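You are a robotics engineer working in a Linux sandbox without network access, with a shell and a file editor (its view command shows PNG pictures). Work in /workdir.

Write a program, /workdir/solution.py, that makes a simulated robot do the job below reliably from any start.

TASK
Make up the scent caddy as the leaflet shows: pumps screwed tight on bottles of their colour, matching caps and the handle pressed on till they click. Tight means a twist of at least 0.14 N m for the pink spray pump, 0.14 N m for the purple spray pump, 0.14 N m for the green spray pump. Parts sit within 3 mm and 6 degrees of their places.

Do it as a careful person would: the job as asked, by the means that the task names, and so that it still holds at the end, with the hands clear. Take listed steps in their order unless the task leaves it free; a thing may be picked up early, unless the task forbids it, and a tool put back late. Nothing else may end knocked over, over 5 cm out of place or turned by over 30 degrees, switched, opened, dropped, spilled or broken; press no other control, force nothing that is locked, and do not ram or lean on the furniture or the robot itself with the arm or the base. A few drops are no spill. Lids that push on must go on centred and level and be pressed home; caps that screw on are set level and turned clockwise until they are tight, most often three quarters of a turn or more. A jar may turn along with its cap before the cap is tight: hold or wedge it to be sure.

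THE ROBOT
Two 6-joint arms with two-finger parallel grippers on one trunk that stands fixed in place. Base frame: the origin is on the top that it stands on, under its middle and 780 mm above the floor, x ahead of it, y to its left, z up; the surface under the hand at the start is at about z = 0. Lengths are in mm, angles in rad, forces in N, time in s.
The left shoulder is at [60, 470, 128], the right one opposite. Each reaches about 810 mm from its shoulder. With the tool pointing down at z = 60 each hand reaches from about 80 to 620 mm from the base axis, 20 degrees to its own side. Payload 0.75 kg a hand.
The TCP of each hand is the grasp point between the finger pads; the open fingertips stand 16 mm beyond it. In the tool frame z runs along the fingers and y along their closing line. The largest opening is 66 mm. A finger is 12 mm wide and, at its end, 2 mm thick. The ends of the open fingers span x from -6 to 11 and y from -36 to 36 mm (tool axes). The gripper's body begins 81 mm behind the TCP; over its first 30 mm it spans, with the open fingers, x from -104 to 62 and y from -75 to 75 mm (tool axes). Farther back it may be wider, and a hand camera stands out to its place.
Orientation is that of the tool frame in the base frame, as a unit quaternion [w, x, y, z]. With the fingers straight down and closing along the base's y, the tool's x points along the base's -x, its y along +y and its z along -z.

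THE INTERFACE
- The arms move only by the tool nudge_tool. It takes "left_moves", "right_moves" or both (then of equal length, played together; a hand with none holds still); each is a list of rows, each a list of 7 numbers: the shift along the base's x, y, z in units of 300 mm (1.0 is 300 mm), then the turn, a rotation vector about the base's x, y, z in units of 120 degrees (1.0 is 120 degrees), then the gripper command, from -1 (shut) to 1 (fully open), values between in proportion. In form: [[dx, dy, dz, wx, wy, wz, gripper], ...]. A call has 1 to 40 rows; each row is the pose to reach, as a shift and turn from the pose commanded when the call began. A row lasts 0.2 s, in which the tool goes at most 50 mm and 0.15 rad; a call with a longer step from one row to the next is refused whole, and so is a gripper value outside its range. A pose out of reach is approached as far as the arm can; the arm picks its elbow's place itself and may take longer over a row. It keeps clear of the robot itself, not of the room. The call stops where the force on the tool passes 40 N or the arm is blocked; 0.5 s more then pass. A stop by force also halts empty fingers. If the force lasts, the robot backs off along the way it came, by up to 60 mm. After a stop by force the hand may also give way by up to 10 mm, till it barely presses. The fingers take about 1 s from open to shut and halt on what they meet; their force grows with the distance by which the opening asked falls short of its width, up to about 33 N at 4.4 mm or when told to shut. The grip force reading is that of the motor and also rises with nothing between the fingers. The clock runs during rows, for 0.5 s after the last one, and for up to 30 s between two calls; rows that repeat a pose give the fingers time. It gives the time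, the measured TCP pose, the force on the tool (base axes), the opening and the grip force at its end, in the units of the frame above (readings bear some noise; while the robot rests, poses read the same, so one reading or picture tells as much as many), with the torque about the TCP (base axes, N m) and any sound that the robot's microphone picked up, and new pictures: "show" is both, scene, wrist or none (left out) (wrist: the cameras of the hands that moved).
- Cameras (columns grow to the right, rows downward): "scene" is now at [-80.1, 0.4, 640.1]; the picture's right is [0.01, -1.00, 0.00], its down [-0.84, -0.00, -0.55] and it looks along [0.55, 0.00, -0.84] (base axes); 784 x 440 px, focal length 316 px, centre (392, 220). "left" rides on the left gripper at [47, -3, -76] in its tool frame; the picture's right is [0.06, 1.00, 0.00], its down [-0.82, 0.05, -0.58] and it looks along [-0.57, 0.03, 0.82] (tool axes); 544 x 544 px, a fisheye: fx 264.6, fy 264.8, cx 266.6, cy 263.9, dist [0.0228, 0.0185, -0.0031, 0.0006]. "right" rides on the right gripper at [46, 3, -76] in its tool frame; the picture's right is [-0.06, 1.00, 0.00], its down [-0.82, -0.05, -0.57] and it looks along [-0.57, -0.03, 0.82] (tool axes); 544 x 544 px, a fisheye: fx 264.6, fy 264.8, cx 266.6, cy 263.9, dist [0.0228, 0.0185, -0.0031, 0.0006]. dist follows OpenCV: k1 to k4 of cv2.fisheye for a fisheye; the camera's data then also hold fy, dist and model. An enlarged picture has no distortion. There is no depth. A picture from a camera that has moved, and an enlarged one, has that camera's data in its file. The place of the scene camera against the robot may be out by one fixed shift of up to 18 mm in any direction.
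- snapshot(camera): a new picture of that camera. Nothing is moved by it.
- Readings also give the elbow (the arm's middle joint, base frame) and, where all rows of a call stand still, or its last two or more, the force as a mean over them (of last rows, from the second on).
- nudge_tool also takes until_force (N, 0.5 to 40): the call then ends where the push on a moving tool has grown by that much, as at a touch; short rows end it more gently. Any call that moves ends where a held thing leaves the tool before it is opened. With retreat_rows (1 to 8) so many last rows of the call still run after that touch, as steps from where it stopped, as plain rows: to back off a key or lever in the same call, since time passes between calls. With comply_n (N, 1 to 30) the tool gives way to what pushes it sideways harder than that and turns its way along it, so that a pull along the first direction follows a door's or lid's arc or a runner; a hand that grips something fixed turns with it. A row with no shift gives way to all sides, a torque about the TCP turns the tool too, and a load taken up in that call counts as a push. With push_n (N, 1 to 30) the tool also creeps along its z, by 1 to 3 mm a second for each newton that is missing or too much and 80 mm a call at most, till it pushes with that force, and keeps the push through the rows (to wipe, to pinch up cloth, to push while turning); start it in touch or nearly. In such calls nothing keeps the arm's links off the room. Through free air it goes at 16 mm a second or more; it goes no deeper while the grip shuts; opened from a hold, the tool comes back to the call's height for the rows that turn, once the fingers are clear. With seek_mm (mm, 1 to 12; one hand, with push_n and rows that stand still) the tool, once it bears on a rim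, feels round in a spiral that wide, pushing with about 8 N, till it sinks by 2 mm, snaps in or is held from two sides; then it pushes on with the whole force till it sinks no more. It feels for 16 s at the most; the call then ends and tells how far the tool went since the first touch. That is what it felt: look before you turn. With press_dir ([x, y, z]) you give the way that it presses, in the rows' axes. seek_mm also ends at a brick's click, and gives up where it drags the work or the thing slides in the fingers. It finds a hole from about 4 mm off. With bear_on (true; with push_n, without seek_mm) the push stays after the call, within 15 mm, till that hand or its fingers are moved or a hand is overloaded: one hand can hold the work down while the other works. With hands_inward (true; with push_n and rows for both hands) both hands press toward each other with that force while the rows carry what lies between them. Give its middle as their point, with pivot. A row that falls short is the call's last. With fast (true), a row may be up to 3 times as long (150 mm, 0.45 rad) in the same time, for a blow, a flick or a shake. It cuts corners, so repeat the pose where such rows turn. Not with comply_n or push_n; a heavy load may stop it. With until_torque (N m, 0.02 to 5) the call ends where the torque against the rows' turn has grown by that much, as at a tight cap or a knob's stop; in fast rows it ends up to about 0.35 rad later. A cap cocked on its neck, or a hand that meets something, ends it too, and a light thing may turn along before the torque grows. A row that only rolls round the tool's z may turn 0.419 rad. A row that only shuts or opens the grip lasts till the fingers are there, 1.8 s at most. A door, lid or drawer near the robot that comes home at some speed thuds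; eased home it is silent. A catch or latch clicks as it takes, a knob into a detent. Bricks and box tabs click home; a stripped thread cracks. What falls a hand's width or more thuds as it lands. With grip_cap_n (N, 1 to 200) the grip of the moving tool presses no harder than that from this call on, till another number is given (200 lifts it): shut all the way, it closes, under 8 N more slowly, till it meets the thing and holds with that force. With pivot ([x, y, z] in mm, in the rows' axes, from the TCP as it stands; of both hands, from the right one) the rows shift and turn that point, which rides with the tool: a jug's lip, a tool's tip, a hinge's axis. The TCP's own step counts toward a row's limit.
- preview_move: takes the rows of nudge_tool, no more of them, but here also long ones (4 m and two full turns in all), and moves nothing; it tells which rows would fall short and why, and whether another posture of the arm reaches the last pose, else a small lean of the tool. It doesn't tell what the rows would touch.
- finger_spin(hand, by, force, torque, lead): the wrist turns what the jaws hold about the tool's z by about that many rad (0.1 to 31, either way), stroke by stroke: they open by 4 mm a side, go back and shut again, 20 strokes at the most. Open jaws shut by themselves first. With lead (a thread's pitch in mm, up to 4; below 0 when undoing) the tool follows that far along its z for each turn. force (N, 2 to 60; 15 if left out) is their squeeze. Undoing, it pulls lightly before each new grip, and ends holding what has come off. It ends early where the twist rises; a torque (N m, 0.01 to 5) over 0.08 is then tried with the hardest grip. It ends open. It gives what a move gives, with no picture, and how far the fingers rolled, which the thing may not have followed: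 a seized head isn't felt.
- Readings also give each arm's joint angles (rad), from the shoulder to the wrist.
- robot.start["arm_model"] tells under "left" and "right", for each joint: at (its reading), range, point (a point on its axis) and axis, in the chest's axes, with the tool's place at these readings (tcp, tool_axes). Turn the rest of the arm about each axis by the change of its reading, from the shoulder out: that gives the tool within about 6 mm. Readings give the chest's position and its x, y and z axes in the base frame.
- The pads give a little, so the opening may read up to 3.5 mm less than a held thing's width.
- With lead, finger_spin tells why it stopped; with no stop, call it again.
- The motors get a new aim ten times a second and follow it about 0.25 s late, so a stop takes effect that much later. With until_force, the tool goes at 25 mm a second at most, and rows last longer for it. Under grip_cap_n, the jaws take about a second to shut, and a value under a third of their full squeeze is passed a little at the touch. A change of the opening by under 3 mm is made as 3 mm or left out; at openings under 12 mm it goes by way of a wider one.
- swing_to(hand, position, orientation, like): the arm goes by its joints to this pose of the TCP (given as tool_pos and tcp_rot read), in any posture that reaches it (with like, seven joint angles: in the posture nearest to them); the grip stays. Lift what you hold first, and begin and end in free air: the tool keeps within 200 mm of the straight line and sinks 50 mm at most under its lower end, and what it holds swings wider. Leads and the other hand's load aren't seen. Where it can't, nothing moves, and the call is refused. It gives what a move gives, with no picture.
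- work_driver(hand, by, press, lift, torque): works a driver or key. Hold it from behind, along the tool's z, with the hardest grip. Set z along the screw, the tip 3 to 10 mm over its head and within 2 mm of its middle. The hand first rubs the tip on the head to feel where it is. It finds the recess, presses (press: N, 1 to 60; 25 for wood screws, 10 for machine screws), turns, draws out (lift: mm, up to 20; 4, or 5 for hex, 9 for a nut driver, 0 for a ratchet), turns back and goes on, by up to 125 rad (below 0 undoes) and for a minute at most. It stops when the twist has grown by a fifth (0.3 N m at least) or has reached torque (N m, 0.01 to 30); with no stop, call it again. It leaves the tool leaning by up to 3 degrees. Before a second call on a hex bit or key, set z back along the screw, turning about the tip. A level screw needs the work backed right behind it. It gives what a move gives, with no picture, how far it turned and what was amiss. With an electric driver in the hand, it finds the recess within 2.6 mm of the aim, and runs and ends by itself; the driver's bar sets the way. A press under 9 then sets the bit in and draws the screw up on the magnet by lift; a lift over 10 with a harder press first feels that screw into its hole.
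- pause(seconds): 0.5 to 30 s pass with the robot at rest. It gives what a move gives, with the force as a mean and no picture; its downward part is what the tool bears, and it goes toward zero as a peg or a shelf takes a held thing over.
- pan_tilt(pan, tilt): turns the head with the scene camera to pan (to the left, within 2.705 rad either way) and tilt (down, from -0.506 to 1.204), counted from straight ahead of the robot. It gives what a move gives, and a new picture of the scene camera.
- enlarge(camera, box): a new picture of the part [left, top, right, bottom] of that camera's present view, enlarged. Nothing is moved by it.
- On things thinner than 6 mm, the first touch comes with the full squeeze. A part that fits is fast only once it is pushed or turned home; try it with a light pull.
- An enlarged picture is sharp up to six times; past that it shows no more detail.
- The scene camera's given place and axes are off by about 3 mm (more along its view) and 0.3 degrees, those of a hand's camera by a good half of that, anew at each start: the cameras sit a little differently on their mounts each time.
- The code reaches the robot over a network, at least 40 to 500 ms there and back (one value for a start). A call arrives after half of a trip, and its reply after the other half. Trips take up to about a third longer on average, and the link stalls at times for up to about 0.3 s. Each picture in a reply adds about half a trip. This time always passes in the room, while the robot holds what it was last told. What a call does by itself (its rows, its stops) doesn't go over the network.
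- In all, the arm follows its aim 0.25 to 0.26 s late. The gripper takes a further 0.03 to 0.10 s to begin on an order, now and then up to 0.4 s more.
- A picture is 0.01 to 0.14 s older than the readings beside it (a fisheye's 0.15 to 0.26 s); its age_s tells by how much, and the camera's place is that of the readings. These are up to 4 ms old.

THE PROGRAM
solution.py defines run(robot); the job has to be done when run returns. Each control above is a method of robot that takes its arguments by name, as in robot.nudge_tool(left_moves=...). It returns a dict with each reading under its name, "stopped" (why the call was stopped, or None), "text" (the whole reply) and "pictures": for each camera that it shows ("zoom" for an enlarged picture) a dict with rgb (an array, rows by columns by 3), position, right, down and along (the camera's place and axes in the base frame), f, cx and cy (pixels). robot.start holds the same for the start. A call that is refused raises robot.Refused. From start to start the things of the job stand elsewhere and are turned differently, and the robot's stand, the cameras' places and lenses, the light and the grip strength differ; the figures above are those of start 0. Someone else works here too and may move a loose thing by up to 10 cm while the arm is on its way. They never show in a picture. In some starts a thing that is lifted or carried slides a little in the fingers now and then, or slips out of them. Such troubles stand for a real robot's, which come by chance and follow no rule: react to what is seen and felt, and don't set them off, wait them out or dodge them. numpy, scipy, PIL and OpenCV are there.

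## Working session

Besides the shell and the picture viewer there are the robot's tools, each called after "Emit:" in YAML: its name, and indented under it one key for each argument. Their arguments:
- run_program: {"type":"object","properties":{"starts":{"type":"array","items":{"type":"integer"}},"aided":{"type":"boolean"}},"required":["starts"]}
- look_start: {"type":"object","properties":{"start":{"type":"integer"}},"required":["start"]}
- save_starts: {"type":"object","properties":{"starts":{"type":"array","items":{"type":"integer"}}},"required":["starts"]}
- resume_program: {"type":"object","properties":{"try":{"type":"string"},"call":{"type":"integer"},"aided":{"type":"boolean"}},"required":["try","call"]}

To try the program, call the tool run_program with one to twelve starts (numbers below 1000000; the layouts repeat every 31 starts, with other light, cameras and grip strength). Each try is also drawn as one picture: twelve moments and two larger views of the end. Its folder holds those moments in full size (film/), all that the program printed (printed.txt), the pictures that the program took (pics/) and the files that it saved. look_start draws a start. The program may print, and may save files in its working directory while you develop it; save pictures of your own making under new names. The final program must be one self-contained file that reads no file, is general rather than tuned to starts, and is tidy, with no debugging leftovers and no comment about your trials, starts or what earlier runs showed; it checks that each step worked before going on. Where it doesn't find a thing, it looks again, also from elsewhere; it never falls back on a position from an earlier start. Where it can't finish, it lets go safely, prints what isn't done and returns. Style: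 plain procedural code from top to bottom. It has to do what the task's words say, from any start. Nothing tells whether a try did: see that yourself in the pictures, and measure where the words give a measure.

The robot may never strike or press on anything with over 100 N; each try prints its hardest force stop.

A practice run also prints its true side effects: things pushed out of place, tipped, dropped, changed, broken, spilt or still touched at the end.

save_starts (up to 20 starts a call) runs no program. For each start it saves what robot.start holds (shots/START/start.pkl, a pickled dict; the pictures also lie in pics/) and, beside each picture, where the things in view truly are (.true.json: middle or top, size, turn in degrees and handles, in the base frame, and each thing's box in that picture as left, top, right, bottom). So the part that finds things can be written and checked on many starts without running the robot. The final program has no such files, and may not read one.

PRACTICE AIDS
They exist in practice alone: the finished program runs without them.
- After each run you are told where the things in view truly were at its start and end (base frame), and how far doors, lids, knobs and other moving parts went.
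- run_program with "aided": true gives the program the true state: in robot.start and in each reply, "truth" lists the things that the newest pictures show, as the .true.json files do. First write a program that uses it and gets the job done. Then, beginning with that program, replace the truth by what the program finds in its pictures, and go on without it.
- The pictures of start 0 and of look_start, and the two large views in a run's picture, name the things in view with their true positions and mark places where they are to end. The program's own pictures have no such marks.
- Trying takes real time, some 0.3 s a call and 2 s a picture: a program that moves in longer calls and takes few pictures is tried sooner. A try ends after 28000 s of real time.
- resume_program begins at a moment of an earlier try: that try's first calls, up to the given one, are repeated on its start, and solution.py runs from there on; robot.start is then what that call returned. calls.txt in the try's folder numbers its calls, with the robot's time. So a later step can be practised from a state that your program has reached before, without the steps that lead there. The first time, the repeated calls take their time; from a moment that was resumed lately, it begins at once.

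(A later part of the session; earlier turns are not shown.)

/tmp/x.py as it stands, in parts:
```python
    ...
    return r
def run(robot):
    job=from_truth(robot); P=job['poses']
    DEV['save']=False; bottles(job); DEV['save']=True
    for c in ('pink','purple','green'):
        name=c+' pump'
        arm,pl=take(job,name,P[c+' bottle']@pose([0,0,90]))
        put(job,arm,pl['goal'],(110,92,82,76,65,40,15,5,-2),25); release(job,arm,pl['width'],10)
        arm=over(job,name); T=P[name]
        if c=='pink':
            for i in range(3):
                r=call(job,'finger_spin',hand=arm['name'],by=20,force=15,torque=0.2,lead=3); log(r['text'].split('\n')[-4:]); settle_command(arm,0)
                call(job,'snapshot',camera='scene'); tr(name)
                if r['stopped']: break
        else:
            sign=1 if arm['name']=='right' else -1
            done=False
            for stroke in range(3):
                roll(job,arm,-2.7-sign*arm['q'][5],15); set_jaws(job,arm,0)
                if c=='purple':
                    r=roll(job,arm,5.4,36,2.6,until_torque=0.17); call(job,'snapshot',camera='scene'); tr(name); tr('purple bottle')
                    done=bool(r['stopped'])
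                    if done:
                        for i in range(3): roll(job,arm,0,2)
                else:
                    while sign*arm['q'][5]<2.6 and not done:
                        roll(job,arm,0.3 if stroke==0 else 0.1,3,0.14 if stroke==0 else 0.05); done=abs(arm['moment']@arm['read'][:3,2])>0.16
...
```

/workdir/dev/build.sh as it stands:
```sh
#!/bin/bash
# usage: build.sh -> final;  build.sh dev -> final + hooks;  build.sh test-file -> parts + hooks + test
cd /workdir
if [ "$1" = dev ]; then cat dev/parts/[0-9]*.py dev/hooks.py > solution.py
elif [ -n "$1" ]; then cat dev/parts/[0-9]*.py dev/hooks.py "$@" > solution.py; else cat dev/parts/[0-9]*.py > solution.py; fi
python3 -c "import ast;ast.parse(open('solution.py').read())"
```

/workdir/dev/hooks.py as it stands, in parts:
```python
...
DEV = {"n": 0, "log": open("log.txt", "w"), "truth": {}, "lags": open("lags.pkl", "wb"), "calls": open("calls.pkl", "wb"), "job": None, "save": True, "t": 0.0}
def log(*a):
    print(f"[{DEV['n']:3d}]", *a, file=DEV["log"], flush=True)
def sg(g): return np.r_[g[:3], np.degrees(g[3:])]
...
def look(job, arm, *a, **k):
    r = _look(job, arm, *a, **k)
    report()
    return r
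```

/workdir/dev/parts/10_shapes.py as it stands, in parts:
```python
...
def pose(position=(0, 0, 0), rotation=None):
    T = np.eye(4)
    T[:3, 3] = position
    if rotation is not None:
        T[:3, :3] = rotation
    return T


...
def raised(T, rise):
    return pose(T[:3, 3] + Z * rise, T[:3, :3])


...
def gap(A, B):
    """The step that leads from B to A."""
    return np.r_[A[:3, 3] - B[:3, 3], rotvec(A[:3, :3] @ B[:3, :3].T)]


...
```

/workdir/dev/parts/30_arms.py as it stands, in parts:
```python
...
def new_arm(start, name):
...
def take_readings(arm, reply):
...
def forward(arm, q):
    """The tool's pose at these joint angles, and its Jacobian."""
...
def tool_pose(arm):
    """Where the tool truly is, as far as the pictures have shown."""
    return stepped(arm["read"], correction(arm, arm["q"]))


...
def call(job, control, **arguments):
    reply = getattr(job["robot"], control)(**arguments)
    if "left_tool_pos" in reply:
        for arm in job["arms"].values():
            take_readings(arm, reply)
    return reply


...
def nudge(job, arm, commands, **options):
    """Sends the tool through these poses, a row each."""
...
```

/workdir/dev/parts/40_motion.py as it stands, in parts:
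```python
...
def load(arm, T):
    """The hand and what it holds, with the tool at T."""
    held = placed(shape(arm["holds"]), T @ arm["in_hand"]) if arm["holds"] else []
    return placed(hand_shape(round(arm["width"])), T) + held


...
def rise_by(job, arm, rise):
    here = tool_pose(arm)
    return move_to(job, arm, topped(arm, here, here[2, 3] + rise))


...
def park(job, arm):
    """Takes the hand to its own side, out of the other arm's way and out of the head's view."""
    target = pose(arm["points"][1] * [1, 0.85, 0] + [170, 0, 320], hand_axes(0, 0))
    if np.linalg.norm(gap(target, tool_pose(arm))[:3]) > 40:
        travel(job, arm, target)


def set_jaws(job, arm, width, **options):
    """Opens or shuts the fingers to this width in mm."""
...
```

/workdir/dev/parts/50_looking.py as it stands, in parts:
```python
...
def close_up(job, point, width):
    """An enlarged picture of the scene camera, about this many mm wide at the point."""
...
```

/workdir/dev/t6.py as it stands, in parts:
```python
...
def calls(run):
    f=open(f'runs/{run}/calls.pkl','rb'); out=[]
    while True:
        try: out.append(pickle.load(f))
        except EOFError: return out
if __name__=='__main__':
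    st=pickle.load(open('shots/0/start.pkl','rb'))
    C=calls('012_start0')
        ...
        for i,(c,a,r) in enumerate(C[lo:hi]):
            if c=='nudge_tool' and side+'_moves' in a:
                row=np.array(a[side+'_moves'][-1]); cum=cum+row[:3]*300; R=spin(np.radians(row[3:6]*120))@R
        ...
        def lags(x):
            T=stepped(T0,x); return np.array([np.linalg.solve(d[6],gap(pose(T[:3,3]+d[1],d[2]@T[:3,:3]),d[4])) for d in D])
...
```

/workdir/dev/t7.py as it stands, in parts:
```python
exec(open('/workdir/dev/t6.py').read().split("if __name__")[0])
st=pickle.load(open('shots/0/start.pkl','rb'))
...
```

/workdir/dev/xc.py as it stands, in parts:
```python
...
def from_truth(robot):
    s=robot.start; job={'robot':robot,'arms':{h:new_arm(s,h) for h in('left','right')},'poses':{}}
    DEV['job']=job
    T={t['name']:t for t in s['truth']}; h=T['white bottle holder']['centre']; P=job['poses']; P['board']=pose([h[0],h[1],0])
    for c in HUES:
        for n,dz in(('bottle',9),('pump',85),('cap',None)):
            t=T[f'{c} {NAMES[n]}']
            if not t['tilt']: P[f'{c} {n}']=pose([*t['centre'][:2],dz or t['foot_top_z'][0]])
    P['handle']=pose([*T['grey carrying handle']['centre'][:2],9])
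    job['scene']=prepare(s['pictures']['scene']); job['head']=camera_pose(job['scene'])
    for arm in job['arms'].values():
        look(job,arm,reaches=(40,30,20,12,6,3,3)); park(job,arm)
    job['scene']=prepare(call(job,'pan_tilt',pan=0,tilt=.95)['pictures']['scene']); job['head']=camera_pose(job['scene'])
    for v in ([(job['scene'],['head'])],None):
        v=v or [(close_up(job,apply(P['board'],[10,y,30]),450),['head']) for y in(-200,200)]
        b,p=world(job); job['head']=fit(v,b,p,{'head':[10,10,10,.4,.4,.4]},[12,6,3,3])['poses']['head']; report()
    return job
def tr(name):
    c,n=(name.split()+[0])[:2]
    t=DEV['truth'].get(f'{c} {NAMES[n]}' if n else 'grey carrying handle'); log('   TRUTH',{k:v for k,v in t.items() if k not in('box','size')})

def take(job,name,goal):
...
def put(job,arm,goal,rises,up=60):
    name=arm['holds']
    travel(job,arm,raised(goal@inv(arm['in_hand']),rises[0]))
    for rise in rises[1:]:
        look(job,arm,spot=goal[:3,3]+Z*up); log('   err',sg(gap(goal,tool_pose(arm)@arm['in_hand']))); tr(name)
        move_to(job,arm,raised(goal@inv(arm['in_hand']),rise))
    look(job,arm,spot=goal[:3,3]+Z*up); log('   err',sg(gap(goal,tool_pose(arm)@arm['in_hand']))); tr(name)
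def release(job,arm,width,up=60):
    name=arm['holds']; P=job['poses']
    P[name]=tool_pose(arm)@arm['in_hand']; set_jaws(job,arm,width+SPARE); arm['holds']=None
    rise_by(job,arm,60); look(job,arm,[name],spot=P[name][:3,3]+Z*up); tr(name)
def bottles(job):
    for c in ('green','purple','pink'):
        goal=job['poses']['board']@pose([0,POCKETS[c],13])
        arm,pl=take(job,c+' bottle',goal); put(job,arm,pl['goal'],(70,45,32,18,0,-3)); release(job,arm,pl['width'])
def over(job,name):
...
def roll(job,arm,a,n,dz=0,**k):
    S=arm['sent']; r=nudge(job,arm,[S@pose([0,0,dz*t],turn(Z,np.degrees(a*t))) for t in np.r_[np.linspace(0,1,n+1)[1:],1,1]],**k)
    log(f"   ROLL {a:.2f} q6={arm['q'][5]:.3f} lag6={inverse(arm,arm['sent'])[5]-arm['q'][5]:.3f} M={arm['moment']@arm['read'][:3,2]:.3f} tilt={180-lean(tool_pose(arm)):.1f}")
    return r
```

```bash
cd /workdir && dev/lg 014_start0 'PLAN pink pump' 'PLAN purple pump' 330 | grep -v 'fit \|\] t=.* right\|\] t=.* left \[' ; echo; dev/lg 014_start0 'PLAN purple pump' 'xxx' 300 | sed -n '/SCREW/,/PLAN/p' | grep  'ROLL\|TRUTH\|text\|SCREW\|stopped'
```

```text
[112] PLAN pink pump right 2.167100279669989
[116] err [ -1.9 3.5 -60.4 0.8 0.3 0.3]
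[118] err [ -2.5 0.4 -37.5 0.2 0.3 -0.5]
[120] err [ -0.2 -0. -15.9 0.1 -0.1 -0.5]
[122] err [-0.8 0. 1.9 -0.1 -0.1 0.7]
[129] err [ 1.1 0.5 -108.2 0.5 -0.1 0.5]
[129] TRUTH {[333, 42, 196], 'yaw': -105, 'tilt': 1, [144, 248]}
[132] err [ 1.7 -0.5 -86.5 0.5 -0.4 0.1]
[132] TRUTH {[333, 42, 174], 'yaw': -105, 'tilt': 1, [122, 226]}
[135] err [ -0.4 0.8 -80.7 0.1 -0.1 0.1]
[135] TRUTH {[335, 41, 169], 'yaw': -104, 'tilt': 0, [117, 221]}
[138] err [ -0.9 1.1 -74.2 0.1 0.2 0.2]
[138] TRUTH {[336, 41, 162], 'yaw': -105, 'tilt': 0, [110, 214]}
[141] err [ 1. 2.3 -61.6 0.4 -0.4 0.1]
[141] TRUTH {[334, 39, 149], 'yaw': -104, 'tilt': 0, [97, 201]}
[144] err [ 0.8 0.3 -32.8 0.7 -0.4 0.2]
[144] TRUTH {[334, 41, 121], 'yaw': -105, 'tilt': 1, [69, 173]}
[147] err [ 0. 0.4 -8.2 0.4 0.1 -0.2]
[147] TRUTH {[335, 41, 97], 'yaw': -104, 'tilt': 1, [45, 149]}
[150] err [-1. -1.2 -1.3 -0.7 0.3 -0.2]
[150] TRUTH {[334, 42, 90], 'yaw': -104, 'tilt': 0, [38, 142]}
[153] err [-1.4 -0.9 -0.2 -0.3 0.3 0.5]
[153] TRUTH {[334, 42, 89], 'yaw': -105, 'tilt': 0, [37, 141]}
[157] TRUTH {[334, 42, 89], 'yaw': -105, 'tilt': 0, [37, 141]}
[157] SCREW (np.float64(0.915273636182172), 'left')
[162] err [ 0.5 2.5 -47.7 0.1 -0.3 0.3]
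[165] err [ 0. 0.2 -28.9 0. -0.1 -0.4]
[168] err [ -0.6 0.6 -19.1 0.4 0.3 -0.7]
[171] err [-1.4 0.2 -9.7 0.4 0.5 -0.2]
[174] err [-0.8 1.3 5.7 -0. -0.2 -0.3]
[174] TRUTH {[334, 42, 89], 'yaw': -105, 'tilt': 0, [37, 141]}
[175] t=302 finger_spin left {'hand': 'left', 'by': 20, 'force': 15, 'torque': 0.2, 'lead': 3} -> [334.8 40.5 117.7] F [ 2.4 -4.7 1.3] w 65.6 {'fingers rolled': 2.496, 'strokes': 5}
[175] text: fingers rolled: 2.496 | strokes: 5
[175] ['chest axes: [[1, 0, 0], [0, 1, 0], [0, 0, 1]]', 'head pan, tilt: [-0.002, 0.951]', 'fingers rolled: 2.496', 'strokes: 5']
[176] TRUTH {[335, 42, 88], 'yaw': 117, 'tilt': 0, [36, 140]}
[177] t=330 finger_spin left {'hand': 'left', 'by': 20, 'force': 15, 'torque': 0.2, 'lead': 3} -> [331.2 41.2 113.4] F [ 0.1 1.4 -0.2] w 25.6 {'stopped': 'the arm has no room for the strokes', 'fingers rolled': 0.052, 'strokes': 3}
[177] text: fingers rolled: 0.052 | strokes: 3 | stopped: the arm has no room for the strokes
[177] ['head pan, tilt: [-0.002, 0.951]', 'fingers rolled: 0.052', 'strokes: 3', 'stopped: the arm has no room for the strokes']
[178] TRUTH {[332, 40, 89], 'yaw': 117, 'tilt': 3, [36, 142]}
[182] TRUTH {[335, 42, 88], 'yaw': 117, 'tilt': 0, [36, 140]}
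[183] PLAN purple pump right 0.6557740331696091

[229] SCREW (np.float64(1.7813766596045655), 'right')
[245] TRUTH {[334, -20, 89], 'yaw': -103, 'tilt': 0, [37, 141]}
[246] ROLL -2.70 q6=-2.702 lag6=-0.006 M=0.039 tilt=0.5
[249] ROLL 5.40 q6=2.679 lag6=0.013 M=-0.113 tilt=0.3
[250] TRUTH {[334, -19, 88], 'yaw': -51, 'tilt': 2, [35, 140]}
[250] TRUTH {[334, -20, 62], 'yaw': -92, 'tilt': 2, [14, 110]}
[252] ROLL -5.39 q6=-2.693 lag6=-0.008 M=0.059 tilt=0.6
[255] ROLL 5.40 q6=2.693 lag6=0.006 M=-0.073 tilt=0.4
[256] TRUTH {[334, -19, 85], 'yaw': 2, 'tilt': 1, [33, 138]}
[256] TRUTH {[334, -20, 62], 'yaw': -93, 'tilt': 1, [14, 110]}
[258] ROLL -5.39 q6=-2.684 lag6=-0.010 M=0.067 tilt=0.5
[261] ROLL 5.40 q6=2.700 lag6=0.006 M=-0.093 tilt=0.4
[262] TRUTH {[334, -20, 81], 'yaw': 58, 'tilt': 0, [29, 134]}
[262] TRUTH {[334, -20, 61], 'yaw': -93, 'tilt': 0, [13, 108]}
[267] TRUTH {[334, -20, 81], 'yaw': 58, 'tilt': 0, [29, 133]}
[313] SCREW (np.float64(0.0887458899421752), 'right')
[329] TRUTH {[335, -82, 89], 'yaw': -120, 'tilt': 0, [37, 141]}
[330] ROLL -2.64 q6=-2.695 lag6=-0.008 M=0.074 tilt=0.5
[333] ROLL 0.30 q6=-2.405 lag6=0.002 M=-0.115 tilt=0.4
[334] ROLL 0.30 q6=-2.108 lag6=0.005 M=-0.125 tilt=0.4
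[335] ROLL 0.30 q6=-1.805 lag6=0.002 M=-0.057 tilt=0.4
[336] ROLL 0.30 q6=-1.504 lag6=0.001 M=-0.098 tilt=0.5
[337] ROLL 0.30 q6=-1.203 lag6=0.000 M=-0.118 tilt=0.5
[338] ROLL 0.30 q6=-0.904 lag6=0.001 M=-0.129 tilt=0.5
[339] ROLL 0.30 q6=-0.604 lag6=0.001 M=-0.095 tilt=0.5
[340] ROLL 0.30 q6=-0.300 lag6=-0.003 M=-0.112 tilt=0.4
[341] ROLL 0.30 q6=-0.003 lag6=0.000 M=-0.097 tilt=0.5
[342] ROLL 0.30 q6=0.298 lag6=-0.001 M=-0.104 tilt=0.5
[343] ROLL 0.30 q6=0.597 lag6=0.000 M=-0.107 tilt=0.6
[344] ROLL 0.30 q6=0.897 lag6=0.000 M=-0.099 tilt=0.4
[345] ROLL 0.30 q6=1.197 lag6=0.000 M=-0.095 tilt=0.6
[346] ROLL 0.30 q6=1.497 lag6=0.000 M=-0.078 tilt=0.6
[347] ROLL 0.30 q6=1.792 lag6=0.005 M=-0.099 tilt=0.6
[348] ROLL 0.30 q6=2.100 lag6=-0.003 M=-0.078 tilt=0.6
[349] ROLL 0.30 q6=2.398 lag6=-0.001 M=-0.078 tilt=0.6
[350] ROLL 0.30 q6=2.695 lag6=0.002 M=-0.105 tilt=0.5
[352] ROLL -5.40 q6=-2.695 lag6=-0.006 M=0.041 tilt=0.7
[355] ROLL 0.10 q6=-2.606 lag6=0.005 M=-0.103 tilt=0.6
[356] ROLL 0.10 q6=-2.498 lag6=-0.003 M=-0.063 tilt=0.7
[357] ROLL 0.10 q6=-2.402 lag6=0.001 M=-0.087 tilt=0.5
[358] ROLL 0.10 q6=-2.304 lag6=0.003 M=-0.076 tilt=0.6
[359] ROLL 0.10 q6=-2.206 lag6=0.006 M=-0.085 tilt=0.6
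[360] ROLL 0.10 q6=-2.105 lag6=0.005 M=-0.122 tilt=0.7
[361] ROLL 0.10 q6=-2.009 lag6=0.009 M=-0.105 tilt=0.7
[362] ROLL 0.10 q6=-1.904 lag6=0.004 M=-0.124 tilt=0.7
[363] ROLL 0.10 q6=-1.801 lag6=0.001 M=-0.094 tilt=0.8
[364] ROLL 0.10 q6=-1.707 lag6=0.007 M=-0.103 tilt=0.7
[365] ROLL 0.10 q6=-1.606 lag6=0.006 M=-0.095 tilt=0.6
[366] ROLL 0.10 q6=-1.503 lag6=0.003 M=-0.094 tilt=0.7
[367] ROLL 0.10 q6=-1.405 lag6=0.005 M=-0.077 tilt=0.6
[368] ROLL 0.10 q6=-1.300 lag6=-0.000 M=-0.095 tilt=0.7
[369] ROLL 0.10 q6=-1.197 lag6=-0.003 M=-0.096 tilt=0.5
[370] ROLL 0.10 q6=-1.101 lag6=0.001 M=-0.077 tilt=0.7
[371] ROLL 0.10 q6=-1.002 lag6=0.002 M=-0.049 tilt=0.5
[372] ROLL 0.10 q6=-0.908 lag6=0.008 M=-0.057 tilt=0.6
[373] ROLL 0.10 q6=-0.801 lag6=0.001 M=-0.116 tilt=0.6
[374] ROLL 0.10 q6=-0.703 lag6=0.003 M=-0.098 tilt=0.6
[375] ROLL 0.10 q6=-0.597 lag6=-0.004 M=-0.109 tilt=0.5
[376] ROLL 0.10 q6=-0.499 lag6=-0.002 M=-0.091 tilt=0.6
[377] ROLL 0.10 q6=-0.403 lag6=0.002 M=-0.118 tilt=0.7
[378] ROLL 0.10 q6=-0.298 lag6=-0.003 M=-0.088 tilt=0.6
[379] ROLL 0.10 q6=-0.206 lag6=0.005 M=-0.096 tilt=0.4
[380] ROLL 0.10 q6=-0.101 lag6=0.000 M=-0.088 tilt=0.5
[381] ROLL 0.10 q6=0.002 lag6=-0.003 M=-0.088 tilt=0.5
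[382] ROLL 0.10 q6=0.101 lag6=-0.002 M=-0.057 tilt=0.6
[383] ROLL 0.10 q6=0.197 lag6=0.002 M=-0.077 tilt=0.6
[384] ROLL 0.10 q6=0.304 lag6=-0.005 M=-0.075 tilt=0.6
[385] ROLL 0.10 q6=0.400 lag6=-0.001 M=-0.078 tilt=0.5
[386] ROLL 0.10 q6=0.504 lag6=-0.005 M=-0.048 tilt=0.6
[387] ROLL 0.10 q6=0.597 lag6=0.002 M=-0.096 tilt=0.6
[388] ROLL 0.10 q6=0.696 lag6=0.003 M=-0.084 tilt=0.6
[389] ROLL 0.10 q6=0.796 lag6=0.003 M=-0.105 tilt=0.6
[390] ROLL 0.10 q6=0.897 lag6=0.002 M=-0.105 tilt=0.6
[391] ROLL 0.10 q6=0.998 lag6=0.001 M=-0.125 tilt=0.5
[392] ROLL 0.10 q6=1.096 lag6=0.003 M=-0.125 tilt=0.4
[393] ROLL 0.10 q6=1.201 lag6=-0.002 M=-0.048 tilt=0.5
[394] ROLL 0.10 q6=1.297 lag6=0.002 M=-0.074 tilt=0.6
[395] ROLL 0.10 q6=1.398 lag6=0.001 M=-0.108 tilt=0.6
[396] ROLL 0.10 q6=1.501 lag6=-0.002 M=-0.119 tilt=0.6
[397] ROLL 0.10 q6=1.597 lag6=0.002 M=-0.107 tilt=0.6
[398] ROLL 0.10 q6=1.700 lag6=-0.001 M=-0.068 tilt=0.7
[399] ROLL 0.10 q6=1.799 lag6=0.000 M=-0.070 tilt=0.5
[400] ROLL 0.10 q6=1.899 lag6=0.000 M=-0.076 tilt=0.6
[401] ROLL 0.10 q6=2.000 lag6=-0.001 M=-0.100 tilt=0.6
[402] ROLL 0.10 q6=2.100 lag6=-0.001 M=-0.078 tilt=0.6
[403] ROLL 0.10 q6=2.203 lag6=-0.004 M=-0.040 tilt=0.6
[404] ROLL 0.10 q6=2.299 lag6=0.000 M=-0.057 tilt=0.6
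[405] ROLL 0.10 q6=2.400 lag6=-0.001 M=-0.060 tilt=0.5
[406] ROLL 0.10 q6=2.498 lag6=0.001 M=-0.091 tilt=0.5
[407] ROLL 0.10 q6=2.602 lag6=-0.003 M=-0.061 tilt=0.6
[409] ROLL -5.30 q6=-2.690 lag6=-0.012 M=0.087 tilt=0.6
[412] ROLL 0.10 q6=-2.602 lag6=-0.000 M=-0.162 tilt=0.5
[413] ROLL 0.02 q6=-2.583 lag6=0.001 M=-0.125 tilt=0.5
[414] TRUTH {[335, -83, 84], 'yaw': -24, 'tilt': 0, [32, 137]}
[415] ROLL 0.02 q6=-2.564 lag6=0.002 M=-0.040 tilt=0.5
[416] ROLL 0.02 q6=-2.543 lag6=0.001 M=-0.121 tilt=0.6
[417] ROLL 0.02 q6=-2.520 lag6=-0.002 M=-0.101 tilt=0.6
[418] ROLL 0.02 q6=-2.496 lag6=-0.006 M=-0.112 tilt=0.6
[419] TRUTH {[335, -83, 85], 'yaw': -29, 'tilt': 0, [33, 137]}
[420] ROLL 0.02 q6=-2.482 lag6=-0.000 M=-0.104 tilt=0.6
[421] ROLL 0.02 q6=-2.459 lag6=-0.003 M=-0.043 tilt=0.6
[422] ROLL 0.02 q6=-2.440 lag6=-0.002 M=-0.063 tilt=0.6
[423] ROLL 0.02 q6=-2.417 lag6=-0.005 M=-0.092 tilt=0.6
[424] TRUTH {[335, -83, 85], 'yaw': -34, 'tilt': 0, [33, 137]}
[425] ROLL 0.02 q6=-2.398 lag6=-0.004 M=-0.097 tilt=0.6
[426] ROLL 0.02 q6=-2.375 lag6=-0.007 M=-0.085 tilt=0.6
[427] ROLL 0.02 q6=-2.365 lag6=0.003 M=-0.137 tilt=0.6
[428] ROLL 0.02 q6=-2.339 lag6=-0.003 M=-0.114 tilt=0.6
[429] TRUTH {[334, -83, 85], 'yaw': -38, 'tilt': 0, [33, 137]}
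[430] ROLL 0.02 q6=-2.318 lag6=-0.004 M=-0.075 tilt=0.5
[431] ROLL 0.02 q6=-2.299 lag6=-0.003 M=-0.076 tilt=0.6
[432] ROLL 0.02 q6=-2.276 lag6=-0.006 M=-0.115 tilt=0.6
[433] ROLL 0.02 q6=-2.257 lag6=-0.005 M=-0.118 tilt=0.6
[434] TRUTH {[335, -82, 84], 'yaw': -43, 'tilt': 0, [32, 136]}
[435] ROLL 0.02 q6=-2.239 lag6=-0.003 M=-0.118 tilt=0.6
[436] ROLL 0.02 q6=-2.224 lag6=0.002 M=-0.065 tilt=0.6
[437] ROLL 0.02 q6=-2.201 lag6=-0.001 M=-0.076 tilt=0.6
[438] ROLL 0.02 q6=-2.183 lag6=0.001 M=-0.116 tilt=0.6
[439] TRUTH {[334, -83, 84], 'yaw': -47, 'tilt': 0, [32, 136]}
[440] ROLL 0.02 q6=-2.162 lag6=-0.000 M=-0.094 tilt=0.7
[441] ROLL 0.02 q6=-2.138 lag6=-0.004 M=-0.084 tilt=0.6
[442] ROLL 0.02 q6=-2.119 lag6=-0.003 M=-0.115 tilt=0.6
[443] ROLL 0.02 q6=-2.093 lag6=-0.009 M=-0.072 tilt=0.7
[444] TRUTH {[334, -83, 84], 'yaw': -52, 'tilt': 0, [32, 136]}
[449] TRUTH {[335, -83, 84], 'yaw': -52, 'tilt': 0, [32, 136]}
```

```bash
cd /workdir && head -1 runs/013_start0/log.txt | cut -c180-600
python3 - <<'EOF'
exec(open('/workdir/dev/t6.py').read().split("if __name__")[0])
f=open('runs/014_start0/lags.pkl','rb'); L=[]
while True:
    try: L.append(pickle.load(f))
    except EOFError: break
C=calls('014_start0'); k=sum(c[0]=='nudge_tool' for c in C[:261])
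print(L[k-1][:4], C[260][2]['right_joint angles'])
open('/tmp/x.py','w').write(open('dev/xc.py').read()+f'''
def run(robot):
    s=dict(robot.start); st=pickle.load(open('/workdir/shots/0/start.pkl','rb'))
    job={{'robot':robot,'arms':{{h:new_arm(st,h) for h in('left','right')}},'poses':{{}}}}
    arm=job['arms']['right']; take_readings(arm,s); arm['sent']=forward(arm,np.array({L[k-1][2].tolist()}))[0]; arm['grip']=-1
    name='purple pump'; M=lambda: abs(arm['moment']@arm['read'][:3,2]); done=False
    for stroke in range(2):
        set_jaws(job,arm,42); roll(job,arm,-2.7-arm['q'][5],15); set_jaws(job,arm,0)
        while arm['q'][5]<2.6 and not done:
            roll(job,arm,0.1,2,0.05); done=M()>0.19
            if DEV['n']%5==0: call(job,'snapshot',camera='scene'); tr(name)
        if done: break
    for i in range(50):
        r=roll(job,arm,0.02,1)
        if i%4==0: call(job,'snapshot',camera='scene'); tr(name); tr('purple bottle')
        if M()>1.2: break
    set_jaws(job,arm,42); call(job,'snapshot',camera='scene'); tr(name)
'''.replace("pickle.load(open('/workdir/shots/0/start.pkl','rb'))","pickle.loads(bytes.fromhex('%s'))"%pickle.dumps((lambda s:{**s,'pictures':{c:{k:(np.array(v).tolist()) for k,v in p.items() if k!='rgb'} for c,p in s['pictures'].items()}})(pickle.load(open('shots/0/start.pkl','rb')))).hex()))
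EOF
dev/build.sh /tmp/x.py
```

```text
'right_tcp_rot', 'right_force', 'right_moment', 'right_width', 'right_gripper_force', 'right_joint angles', 'right_elbow', "right joints allow a turn about the tool's z of", 'chest position', 'chest axes', 'head pan, tilt', 'truth', 'pictures', 'arm_model']
('lag', 'right', array([ 1.04,  0.63,  0.99, -0.03,  1.51,  2.71]), array([ 1.03,  0.65,  0.98, -0.02,  1.5 ,  2.7 ])) [1.035, 0.654, 0.0, 0.984, -0.024, 1.503, 2.7]
```

Emit:
resume_program:
  try: "014_start0"
  call: 261
  aided: true

```text
start 0: the program ran to its end; ended at 570 s after 76 calls; force stops 0; side effects: none; picture: runs/015_start0/film.png
truly, at the start (base frame, mm): pink scent bottle middle [305.0, 225.0, 57.0], turned -90.0 degrees; purple scent bottle middle [305.0, 150.0, 57.0], turned -90.0 degrees; green scent bottle middle [305.0, 300.0, 57.0], turned -90.0 degrees; pink spray pump middle [385.0, -327.0, 71.0], turned -90.0 degrees; purple spray pump middle [385.0, -265.0, 71.0], turned -90.0 degrees; green spray pump middle [385.0, -203.0, 71.0], turned -90.0 degrees; pink dust cap middle [352.0, -383.0, 22.0], turned 173.0 degrees; purple dust cap middle [290.0, -265.0, 22.0], turned -90.0 degrees; green dust cap middle [290.0, -203.0, 22.0], turned -90.0 degrees; grey carrying handle middle [420.0, 225.0, 84.0], turned -90.0 degrees; white bottle holder middle [335.0, -20.0, 31.0], turned -90.0 degrees; scent sprayer board middle [345.0, -20.0, 43.0], turned -90.0 degrees; leaflet middle [630.0, 150.0, 133.0], turned -90.0 degrees; bunch of keys middle [207.0, -444.0, 4.0], turned -90.0 degrees; spray head middle [624.0, -415.0, 111.0], turned 152.0 degrees; heat dial middle [674.0, -214.0, 101.0], turned to 0.0 degrees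 (shut 0.0, open 270.0)
truly, at the end (base frame, mm): pink scent bottle middle [335.0, 42.0, 61.0], turned -90.0 degrees; purple scent bottle middle [335.0, -20.0, 61.0], turned -93.0 degrees; green scent bottle middle [334.0, -83.0, 61.0], turned -90.0 degrees; pink spray pump middle [335.0, 42.0, 88.0], turned 117.0 degrees; purple spray pump middle [335.0, -20.0, 81.0], turned -24.0 degrees; green spray pump middle [384.0, -203.0, 71.0], turned -90.0 degrees; pink dust cap middle [351.0, -383.0, 22.0], turned 173.0 degrees; purple dust cap middle [289.0, -265.0, 22.0], turned -90.0 degrees; green dust cap middle [289.0, -203.0, 22.0], turned -90.0 degrees; grey carrying handle middle [420.0, 225.0, 84.0], turned -90.0 degrees; white bottle holder middle [335.0, -20.0, 31.0], turned -90.0 degrees; scent sprayer board middle [345.0, -20.0, 43.0], turned -90.0 degrees; leaflet middle [630.0, 150.0, 133.0], turned -90.0 degrees; heat dial middle [674.0, -214.0, 101.0], turned to 0.0 degrees (shut 0.0, open 270.0); red iron middle [692.0, -171.0, 129.0], turned 150.0 degrees
truly, parts that move: heat dial turns from 0 (shut) to 270 (open) degrees: 0 at the start, 0 to 0 on the way, 0 at the end; left brass key turns from -60 (shut) to 60 (open) degrees: -60 at the start, -60 to -60 on the way, -60 at the end; right brass key turns from -60 (shut) to 60 (open) degrees: -60 at the start, -60 to -60 on the way, -60 at the end
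```

```bash
cd /workdir; dev/lg 015_start0 '1\]' 'xxx' 200 | grep  'ROLL\|TRUTH\|text\|stopped' | sed 's/ROLL //; s/TRUTH//'
```

```text
[ 2] -5.40 q6=-2.683 lag6=-0.011 M=0.138 tilt=1.7
[ 5] 0.10 q6=-2.594 lag6=0.000 M=-0.106 tilt=1.8
[ 6]  {[333, -19, 82], 'yaw': 56, 'tilt': 1, [29, 134]}
[ 7] 0.10 q6=-2.494 lag6=0.000 M=-0.178 tilt=2.0
[ 8] 0.10 q6=-2.400 lag6=0.006 M=-0.164 tilt=2.0
[ 9] 0.10 q6=-2.297 lag6=0.003 M=-0.176 tilt=1.9
[ 10] 0.10 q6=-2.199 lag6=0.005 M=-0.261 tilt=1.9
[ 11]  {[334, -20, 81], 'yaw': 33, 'tilt': 1, [29, 134]}
[ 12] 0.02 q6=-2.176 lag6=0.002 M=-0.294 tilt=2.0
[ 13]  {[334, -20, 81], 'yaw': 32, 'tilt': 1, [29, 134]}
[ 13]  {[334, -20, 61], 'yaw': -93, 'tilt': 1, [13, 109]}
[ 14] 0.02 q6=-2.155 lag6=0.001 M=-0.224 tilt=2.0
[ 15] 0.02 q6=-2.135 lag6=0.001 M=-0.271 tilt=2.0
[ 16] 0.02 q6=-2.117 lag6=0.003 M=-0.281 tilt=2.1
[ 17] 0.02 q6=-2.098 lag6=0.004 M=-0.290 tilt=2.1
[ 18]  {[334, -20, 81], 'yaw': 27, 'tilt': 1, [29, 134]}
[ 18]  {[334, -20, 61], 'yaw': -93, 'tilt': 1, [13, 109]}
[ 19] 0.02 q6=-2.079 lag6=0.005 M=-0.273 tilt=2.0
[ 20] 0.02 q6=-2.059 lag6=0.005 M=-0.310 tilt=2.2
[ 21] 0.02 q6=-2.042 lag6=0.008 M=-0.299 tilt=2.1
[ 22] 0.02 q6=-2.018 lag6=0.004 M=-0.350 tilt=2.0
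[ 23]  {[334, -20, 81], 'yaw': 22, 'tilt': 1, [29, 134]}
[ 23]  {[334, -20, 61], 'yaw': -93, 'tilt': 1, [13, 109]}
[ 24] 0.02 q6=-2.000 lag6=0.006 M=-0.328 tilt=2.0
[ 25] 0.02 q6=-1.981 lag6=0.007 M=-0.320 tilt=2.2
[ 26] 0.02 q6=-1.963 lag6=0.009 M=-0.329 tilt=2.2
[ 27] 0.02 q6=-1.944 lag6=0.010 M=-0.354 tilt=2.1
[ 28]  {[334, -20, 81], 'yaw': 18, 'tilt': 1, [29, 134]}
[ 28]  {[334, -20, 61], 'yaw': -93, 'tilt': 1, [13, 109]}
[ 29] 0.02 q6=-1.920 lag6=0.006 M=-0.373 tilt=2.3
[ 30] 0.02 q6=-1.902 lag6=0.008 M=-0.375 tilt=2.2
[ 31] 0.02 q6=-1.883 lag6=0.009 M=-0.366 tilt=2.2
[ 32] 0.02 q6=-1.859 lag6=0.005 M=-0.370 tilt=2.3
[ 33]  {[334, -20, 81], 'yaw': 13, 'tilt': 1, [29, 134]}
[ 33]  {[334, -20, 61], 'yaw': -93, 'tilt': 1, [13, 109]}
[ 34] 0.02 q6=-1.841 lag6=0.007 M=-0.354 tilt=2.2
[ 35] 0.02 q6=-1.820 lag6=0.006 M=-0.403 tilt=2.1
[ 36] 0.02 q6=-1.801 lag6=0.007 M=-0.387 tilt=2.2
[ 37] 0.02 q6=-1.784 lag6=0.010 M=-0.386 tilt=2.1
[ 38]  {[334, -20, 81], 'yaw': 9, 'tilt': 1, [29, 133]}
[ 38]  {[334, -20, 61], 'yaw': -93, 'tilt': 1, [13, 109]}
[ 39] 0.02 q6=-1.758 lag6=0.004 M=-0.437 tilt=2.1
[ 40] 0.02 q6=-1.740 lag6=0.006 M=-0.409 tilt=2.2
[ 41] 0.02 q6=-1.724 lag6=0.010 M=-0.466 tilt=2.2
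[ 42] 0.02 q6=-1.696 lag6=0.002 M=-0.376 tilt=2.2
[ 43]  {[334, -20, 81], 'yaw': 4, 'tilt': 1, [29, 134]}
[ 43]  {[334, -20, 61], 'yaw': -93, 'tilt': 1, [13, 109]}
[ 44] 0.02 q6=-1.679 lag6=0.005 M=-0.390 tilt=2.2
[ 45] 0.02 q6=-1.662 lag6=0.008 M=-0.392 tilt=2.2
[ 46] 0.02 q6=-1.641 lag6=0.007 M=-0.415 tilt=2.2
[ 47] 0.02 q6=-1.621 lag6=0.007 M=-0.416 tilt=2.1
[ 48]  {[334, -20, 81], 'yaw': -1, 'tilt': 1, [29, 133]}
[ 48]  {[334, -20, 61], 'yaw': -93, 'tilt': 1, [13, 109]}
[ 49] 0.02 q6=-1.604 lag6=0.010 M=-0.386 tilt=2.2
[ 50] 0.02 q6=-1.581 lag6=0.007 M=-0.446 tilt=2.3
[ 51] 0.02 q6=-1.567 lag6=0.013 M=-0.418 tilt=2.3
[ 52] 0.02 q6=-1.543 lag6=0.009 M=-0.414 tilt=2.4
[ 53]  {[334, -20, 81], 'yaw': -5, 'tilt': 1, [29, 133]}
[ 53]  {[334, -20, 61], 'yaw': -93, 'tilt': 1, [13, 108]}
[ 54] 0.02 q6=-1.518 lag6=0.004 M=-0.435 tilt=2.4
[ 55] 0.02 q6=-1.503 lag6=0.009 M=-0.384 tilt=2.3
[ 56] 0.02 q6=-1.478 lag6=0.004 M=-0.467 tilt=2.3
[ 57] 0.02 q6=-1.464 lag6=0.010 M=-0.450 tilt=2.4
[ 58]  {[334, -20, 81], 'yaw': -10, 'tilt': 1, [29, 133]}
[ 58]  {[334, -20, 61], 'yaw': -93, 'tilt': 0, [13, 108]}
[ 59] 0.02 q6=-1.440 lag6=0.006 M=-0.451 tilt=2.3
[ 60] 0.02 q6=-1.426 lag6=0.012 M=-0.439 tilt=2.3
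[ 61] 0.02 q6=-1.403 lag6=0.009 M=-0.437 tilt=2.3
[ 62] 0.02 q6=-1.381 lag6=0.007 M=-0.469 tilt=2.2
[ 63]  {[334, -20, 81], 'yaw': -15, 'tilt': 0, [29, 133]}
[ 63]  {[334, -20, 61], 'yaw': -93, 'tilt': 0, [13, 108]}
[ 64] 0.02 q6=-1.356 lag6=0.002 M=-0.365 tilt=2.3
[ 65] 0.02 q6=-1.344 lag6=0.010 M=-0.400 tilt=2.2
[ 66] 0.02 q6=-1.318 lag6=0.004 M=-0.419 tilt=2.2
[ 67] 0.02 q6=-1.302 lag6=0.008 M=-0.425 tilt=2.2
[ 68]  {[334, -20, 81], 'yaw': -19, 'tilt': 0, [29, 133]}
[ 68]  {[334, -20, 61], 'yaw': -93, 'tilt': 0, [13, 108]}
[ 69] 0.02 q6=-1.279 lag6=0.005 M=-0.426 tilt=2.2
[ 70] 0.02 q6=-1.262 lag6=0.008 M=-0.424 tilt=2.2
[ 71] 0.02 q6=-1.234 lag6=0.000 M=-0.424 tilt=2.2
[ 72] 0.02 q6=-1.218 lag6=0.004 M=-0.437 tilt=2.2
[ 73]  {[334, -20, 81], 'yaw': -24, 'tilt': 0, [29, 133]}
[ 73]  {[334, -20, 61], 'yaw': -93, 'tilt': 0, [13, 108]}
[ 74] 0.02 q6=-1.203 lag6=0.009 M=-0.394 tilt=2.2
[ 76]  {[335, -20, 81], 'yaw': -24, 'tilt': 0, [29, 133]}
```

```bash
cd /workdir
cat >> dev/xc.py <<'EOF'
def screw(job,name):
    arm=over(job,name); sign=1 if arm['name']=='right' else -1; T=job['poses'][name]
    def twist():
        v=[]
        for i in range(4): call(job,'pause',seconds=.5); v.append(-arm['moment']@arm['read'][:3,2])
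        log('   twist',np.array(v)*100); return np.mean(v)
    free=None
    for stroke in range(5):
        roll(job,arm,-2.7-sign*arm['q'][5],15)
        if free is None:
            roll(job,arm,.1,2); free=twist()
        set_jaws(job,arm,0,grip_cap_n=200)
        r=roll(job,arm,2.7-sign*arm['q'][5],36,2.6,until_torque=0.17); t=twist()-free
        while r['stopped'] and t<.24 and sign*arm['q'][5]<2.8:
            roll(job,arm,.1,2); t=twist()-free
        set_jaws(job,arm,42)
        if t>=.24: break
    job['poses'][name]=raised(T,-8)
    rise_by(job,arm,50); look(job,arm,[name],spot=T[:3,3]); tr(name)
EOF
cat > dev/x3.py <<'EOF'
def run(robot):
    job=from_truth(robot); P=job['poses']
    DEV['save']=False; bottles(job)
    for c in ('pink','purple','green'):
        name=c+' pump'
        arm,pl=take(job,name,P[c+' bottle']@pose([0,0,90]))
        put(job,arm,pl['goal'],(110,92,82,76,65,40,15,5,-2),25); release(job,arm,pl['width'],10)
        screw(job,name)
    DEV['save']=True
    for c in ('pink','purple','green',''):
        name=c+' cap' if c else 'handle'
        arm,pl=take(job,name,P[c+' pump']@pose([0,0,18]) if c else P['board']@pose([0,0,39]))
        put(job,arm,pl['goal'],(50,35,27,22,14,7,2) if c else (45,30,22,17,12,6,2),15 if c else 30)
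        for f in (5,10,15,20,25):
            r=nudge(job,arm,[arm['sent']]*10,push_n=f,press_dir=[0,0,-1]); look(job,arm,spot=pl['goal'][:3,3]+Z*15); log('   err',sg(gap(pl['goal'],tool_pose(arm)@arm['in_hand']))); tr(name)
            if 'click' in r['text']: break
        release(job,arm,pl['width'],10)
    for arm in job['arms'].values(): park(job,arm)
    close_up(job,P['board'][:3,3]+Z*100,300)
    print('\n'*3000)
EOF
cat dev/xc.py dev/x3.py > /tmp/x.py; dev/build.sh /tmp/x.py
```

```text
(no output)
```

Emit:
run_program:
  starts: [0]
  aided: true

```text
start 0: the program ran to its end; ended at 1017 s after 657 calls; force stops 0; side effects: none; picture: runs/016_start0/film.png
truly, at the start (base frame, mm): pink scent bottle middle [305.0, 225.0, 57.0], turned -90.0 degrees; purple scent bottle middle [305.0, 150.0, 57.0], turned -90.0 degrees; green scent bottle middle [305.0, 300.0, 57.0], turned -90.0 degrees; pink spray pump middle [385.0, -327.0, 71.0], turned -90.0 degrees; purple spray pump middle [385.0, -265.0, 71.0], turned -90.0 degrees; green spray pump middle [385.0, -203.0, 71.0], turned -90.0 degrees; pink dust cap middle [352.0, -383.0, 22.0], turned 173.0 degrees; purple dust cap middle [290.0, -265.0, 22.0], turned -90.0 degrees; green dust cap middle [290.0, -203.0, 22.0], turned -90.0 degrees; grey carrying handle middle [420.0, 225.0, 84.0], turned -90.0 degrees; white bottle holder middle [335.0, -20.0, 31.0], turned -90.0 degrees; scent sprayer board middle [345.0, -20.0, 43.0], turned -90.0 degrees; leaflet middle [630.0, 150.0, 133.0], turned -90.0 degrees; bunch of keys middle [207.0, -444.0, 4.0], turned -90.0 degrees; spray head middle [624.0, -415.0, 111.0], turned 152.0 degrees; heat dial middle [674.0, -214.0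, 101.0], turned to 0.0 degrees (shut 0.0, open 270.0)
truly, at the end (base frame, mm): pink scent bottle middle [335.0, 41.0, 61.0], turned -91.0 degrees; purple scent bottle middle [335.0, -21.0, 61.0], turned -90.0 degrees; green scent bottle middle [334.0, -83.0, 61.0], turned -90.0 degrees; pink spray pump middle [335.0, 41.0, 80.0], turned -104.0 degrees; purple spray pump middle [335.0, -21.0, 80.0], turned -96.0 degrees; green spray pump middle [334.0, -83.0, 80.0], turned -103.0 degrees; pink dust cap middle [335.0, 41.0, 126.0], turned 124.0 degrees; purple dust cap middle [335.0, -21.0, 125.0], turned 15.0 degrees; green dust cap middle [334.0, -83.0, 126.0], turned -84.0 degrees; grey carrying handle middle [335.0, -20.0, 115.0], turned -90.0 degrees; bunch of keys middle [207.0, -444.0, 4.0], turned -90.0 degrees; left brass key middle [200.0, -468.0, 2.0], turned to -60.0 degrees (shut -60.0, open 60.0); right brass key middle [231.0, -481.0, 2.0], turned to -60.0 degrees (shut -60.0, open 60.0); folded blue jersey middle [405.0, -648.0, 93.0], turned -91.0 degrees; folded brown cloth middle [427.0, -675.0, 119.0], its own corners [[293.0, -564.0, 117.0], [295.0, -570.0, 119.0], [299.0, -571.0, 121.0], [306.0, -567.0, 122.0]], 27% lying open; folded teal batik headscarf middle [429.0, -684.0, 126.0], its own corners [[308.0, -580.0, 125.0], [309.0, -586.0, 126.0], [314.0, -586.0, 128.0], [320.0, -583.0, 129.0]], 27% lying open
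truly, parts that move: heat dial turns from 0 (shut) to 270 (open) degrees: 0 at the start, 0 to 0 on the way, 0 at the end; left brass key turns from -60 (shut) to 60 (open) degrees: -60 at the start, -60 to -60 on the way, -60 at the end; right brass key turns from -60 (shut) to 60 (open) degrees: -60 at the start, -60 to -60 on the way, -60 at the end
```

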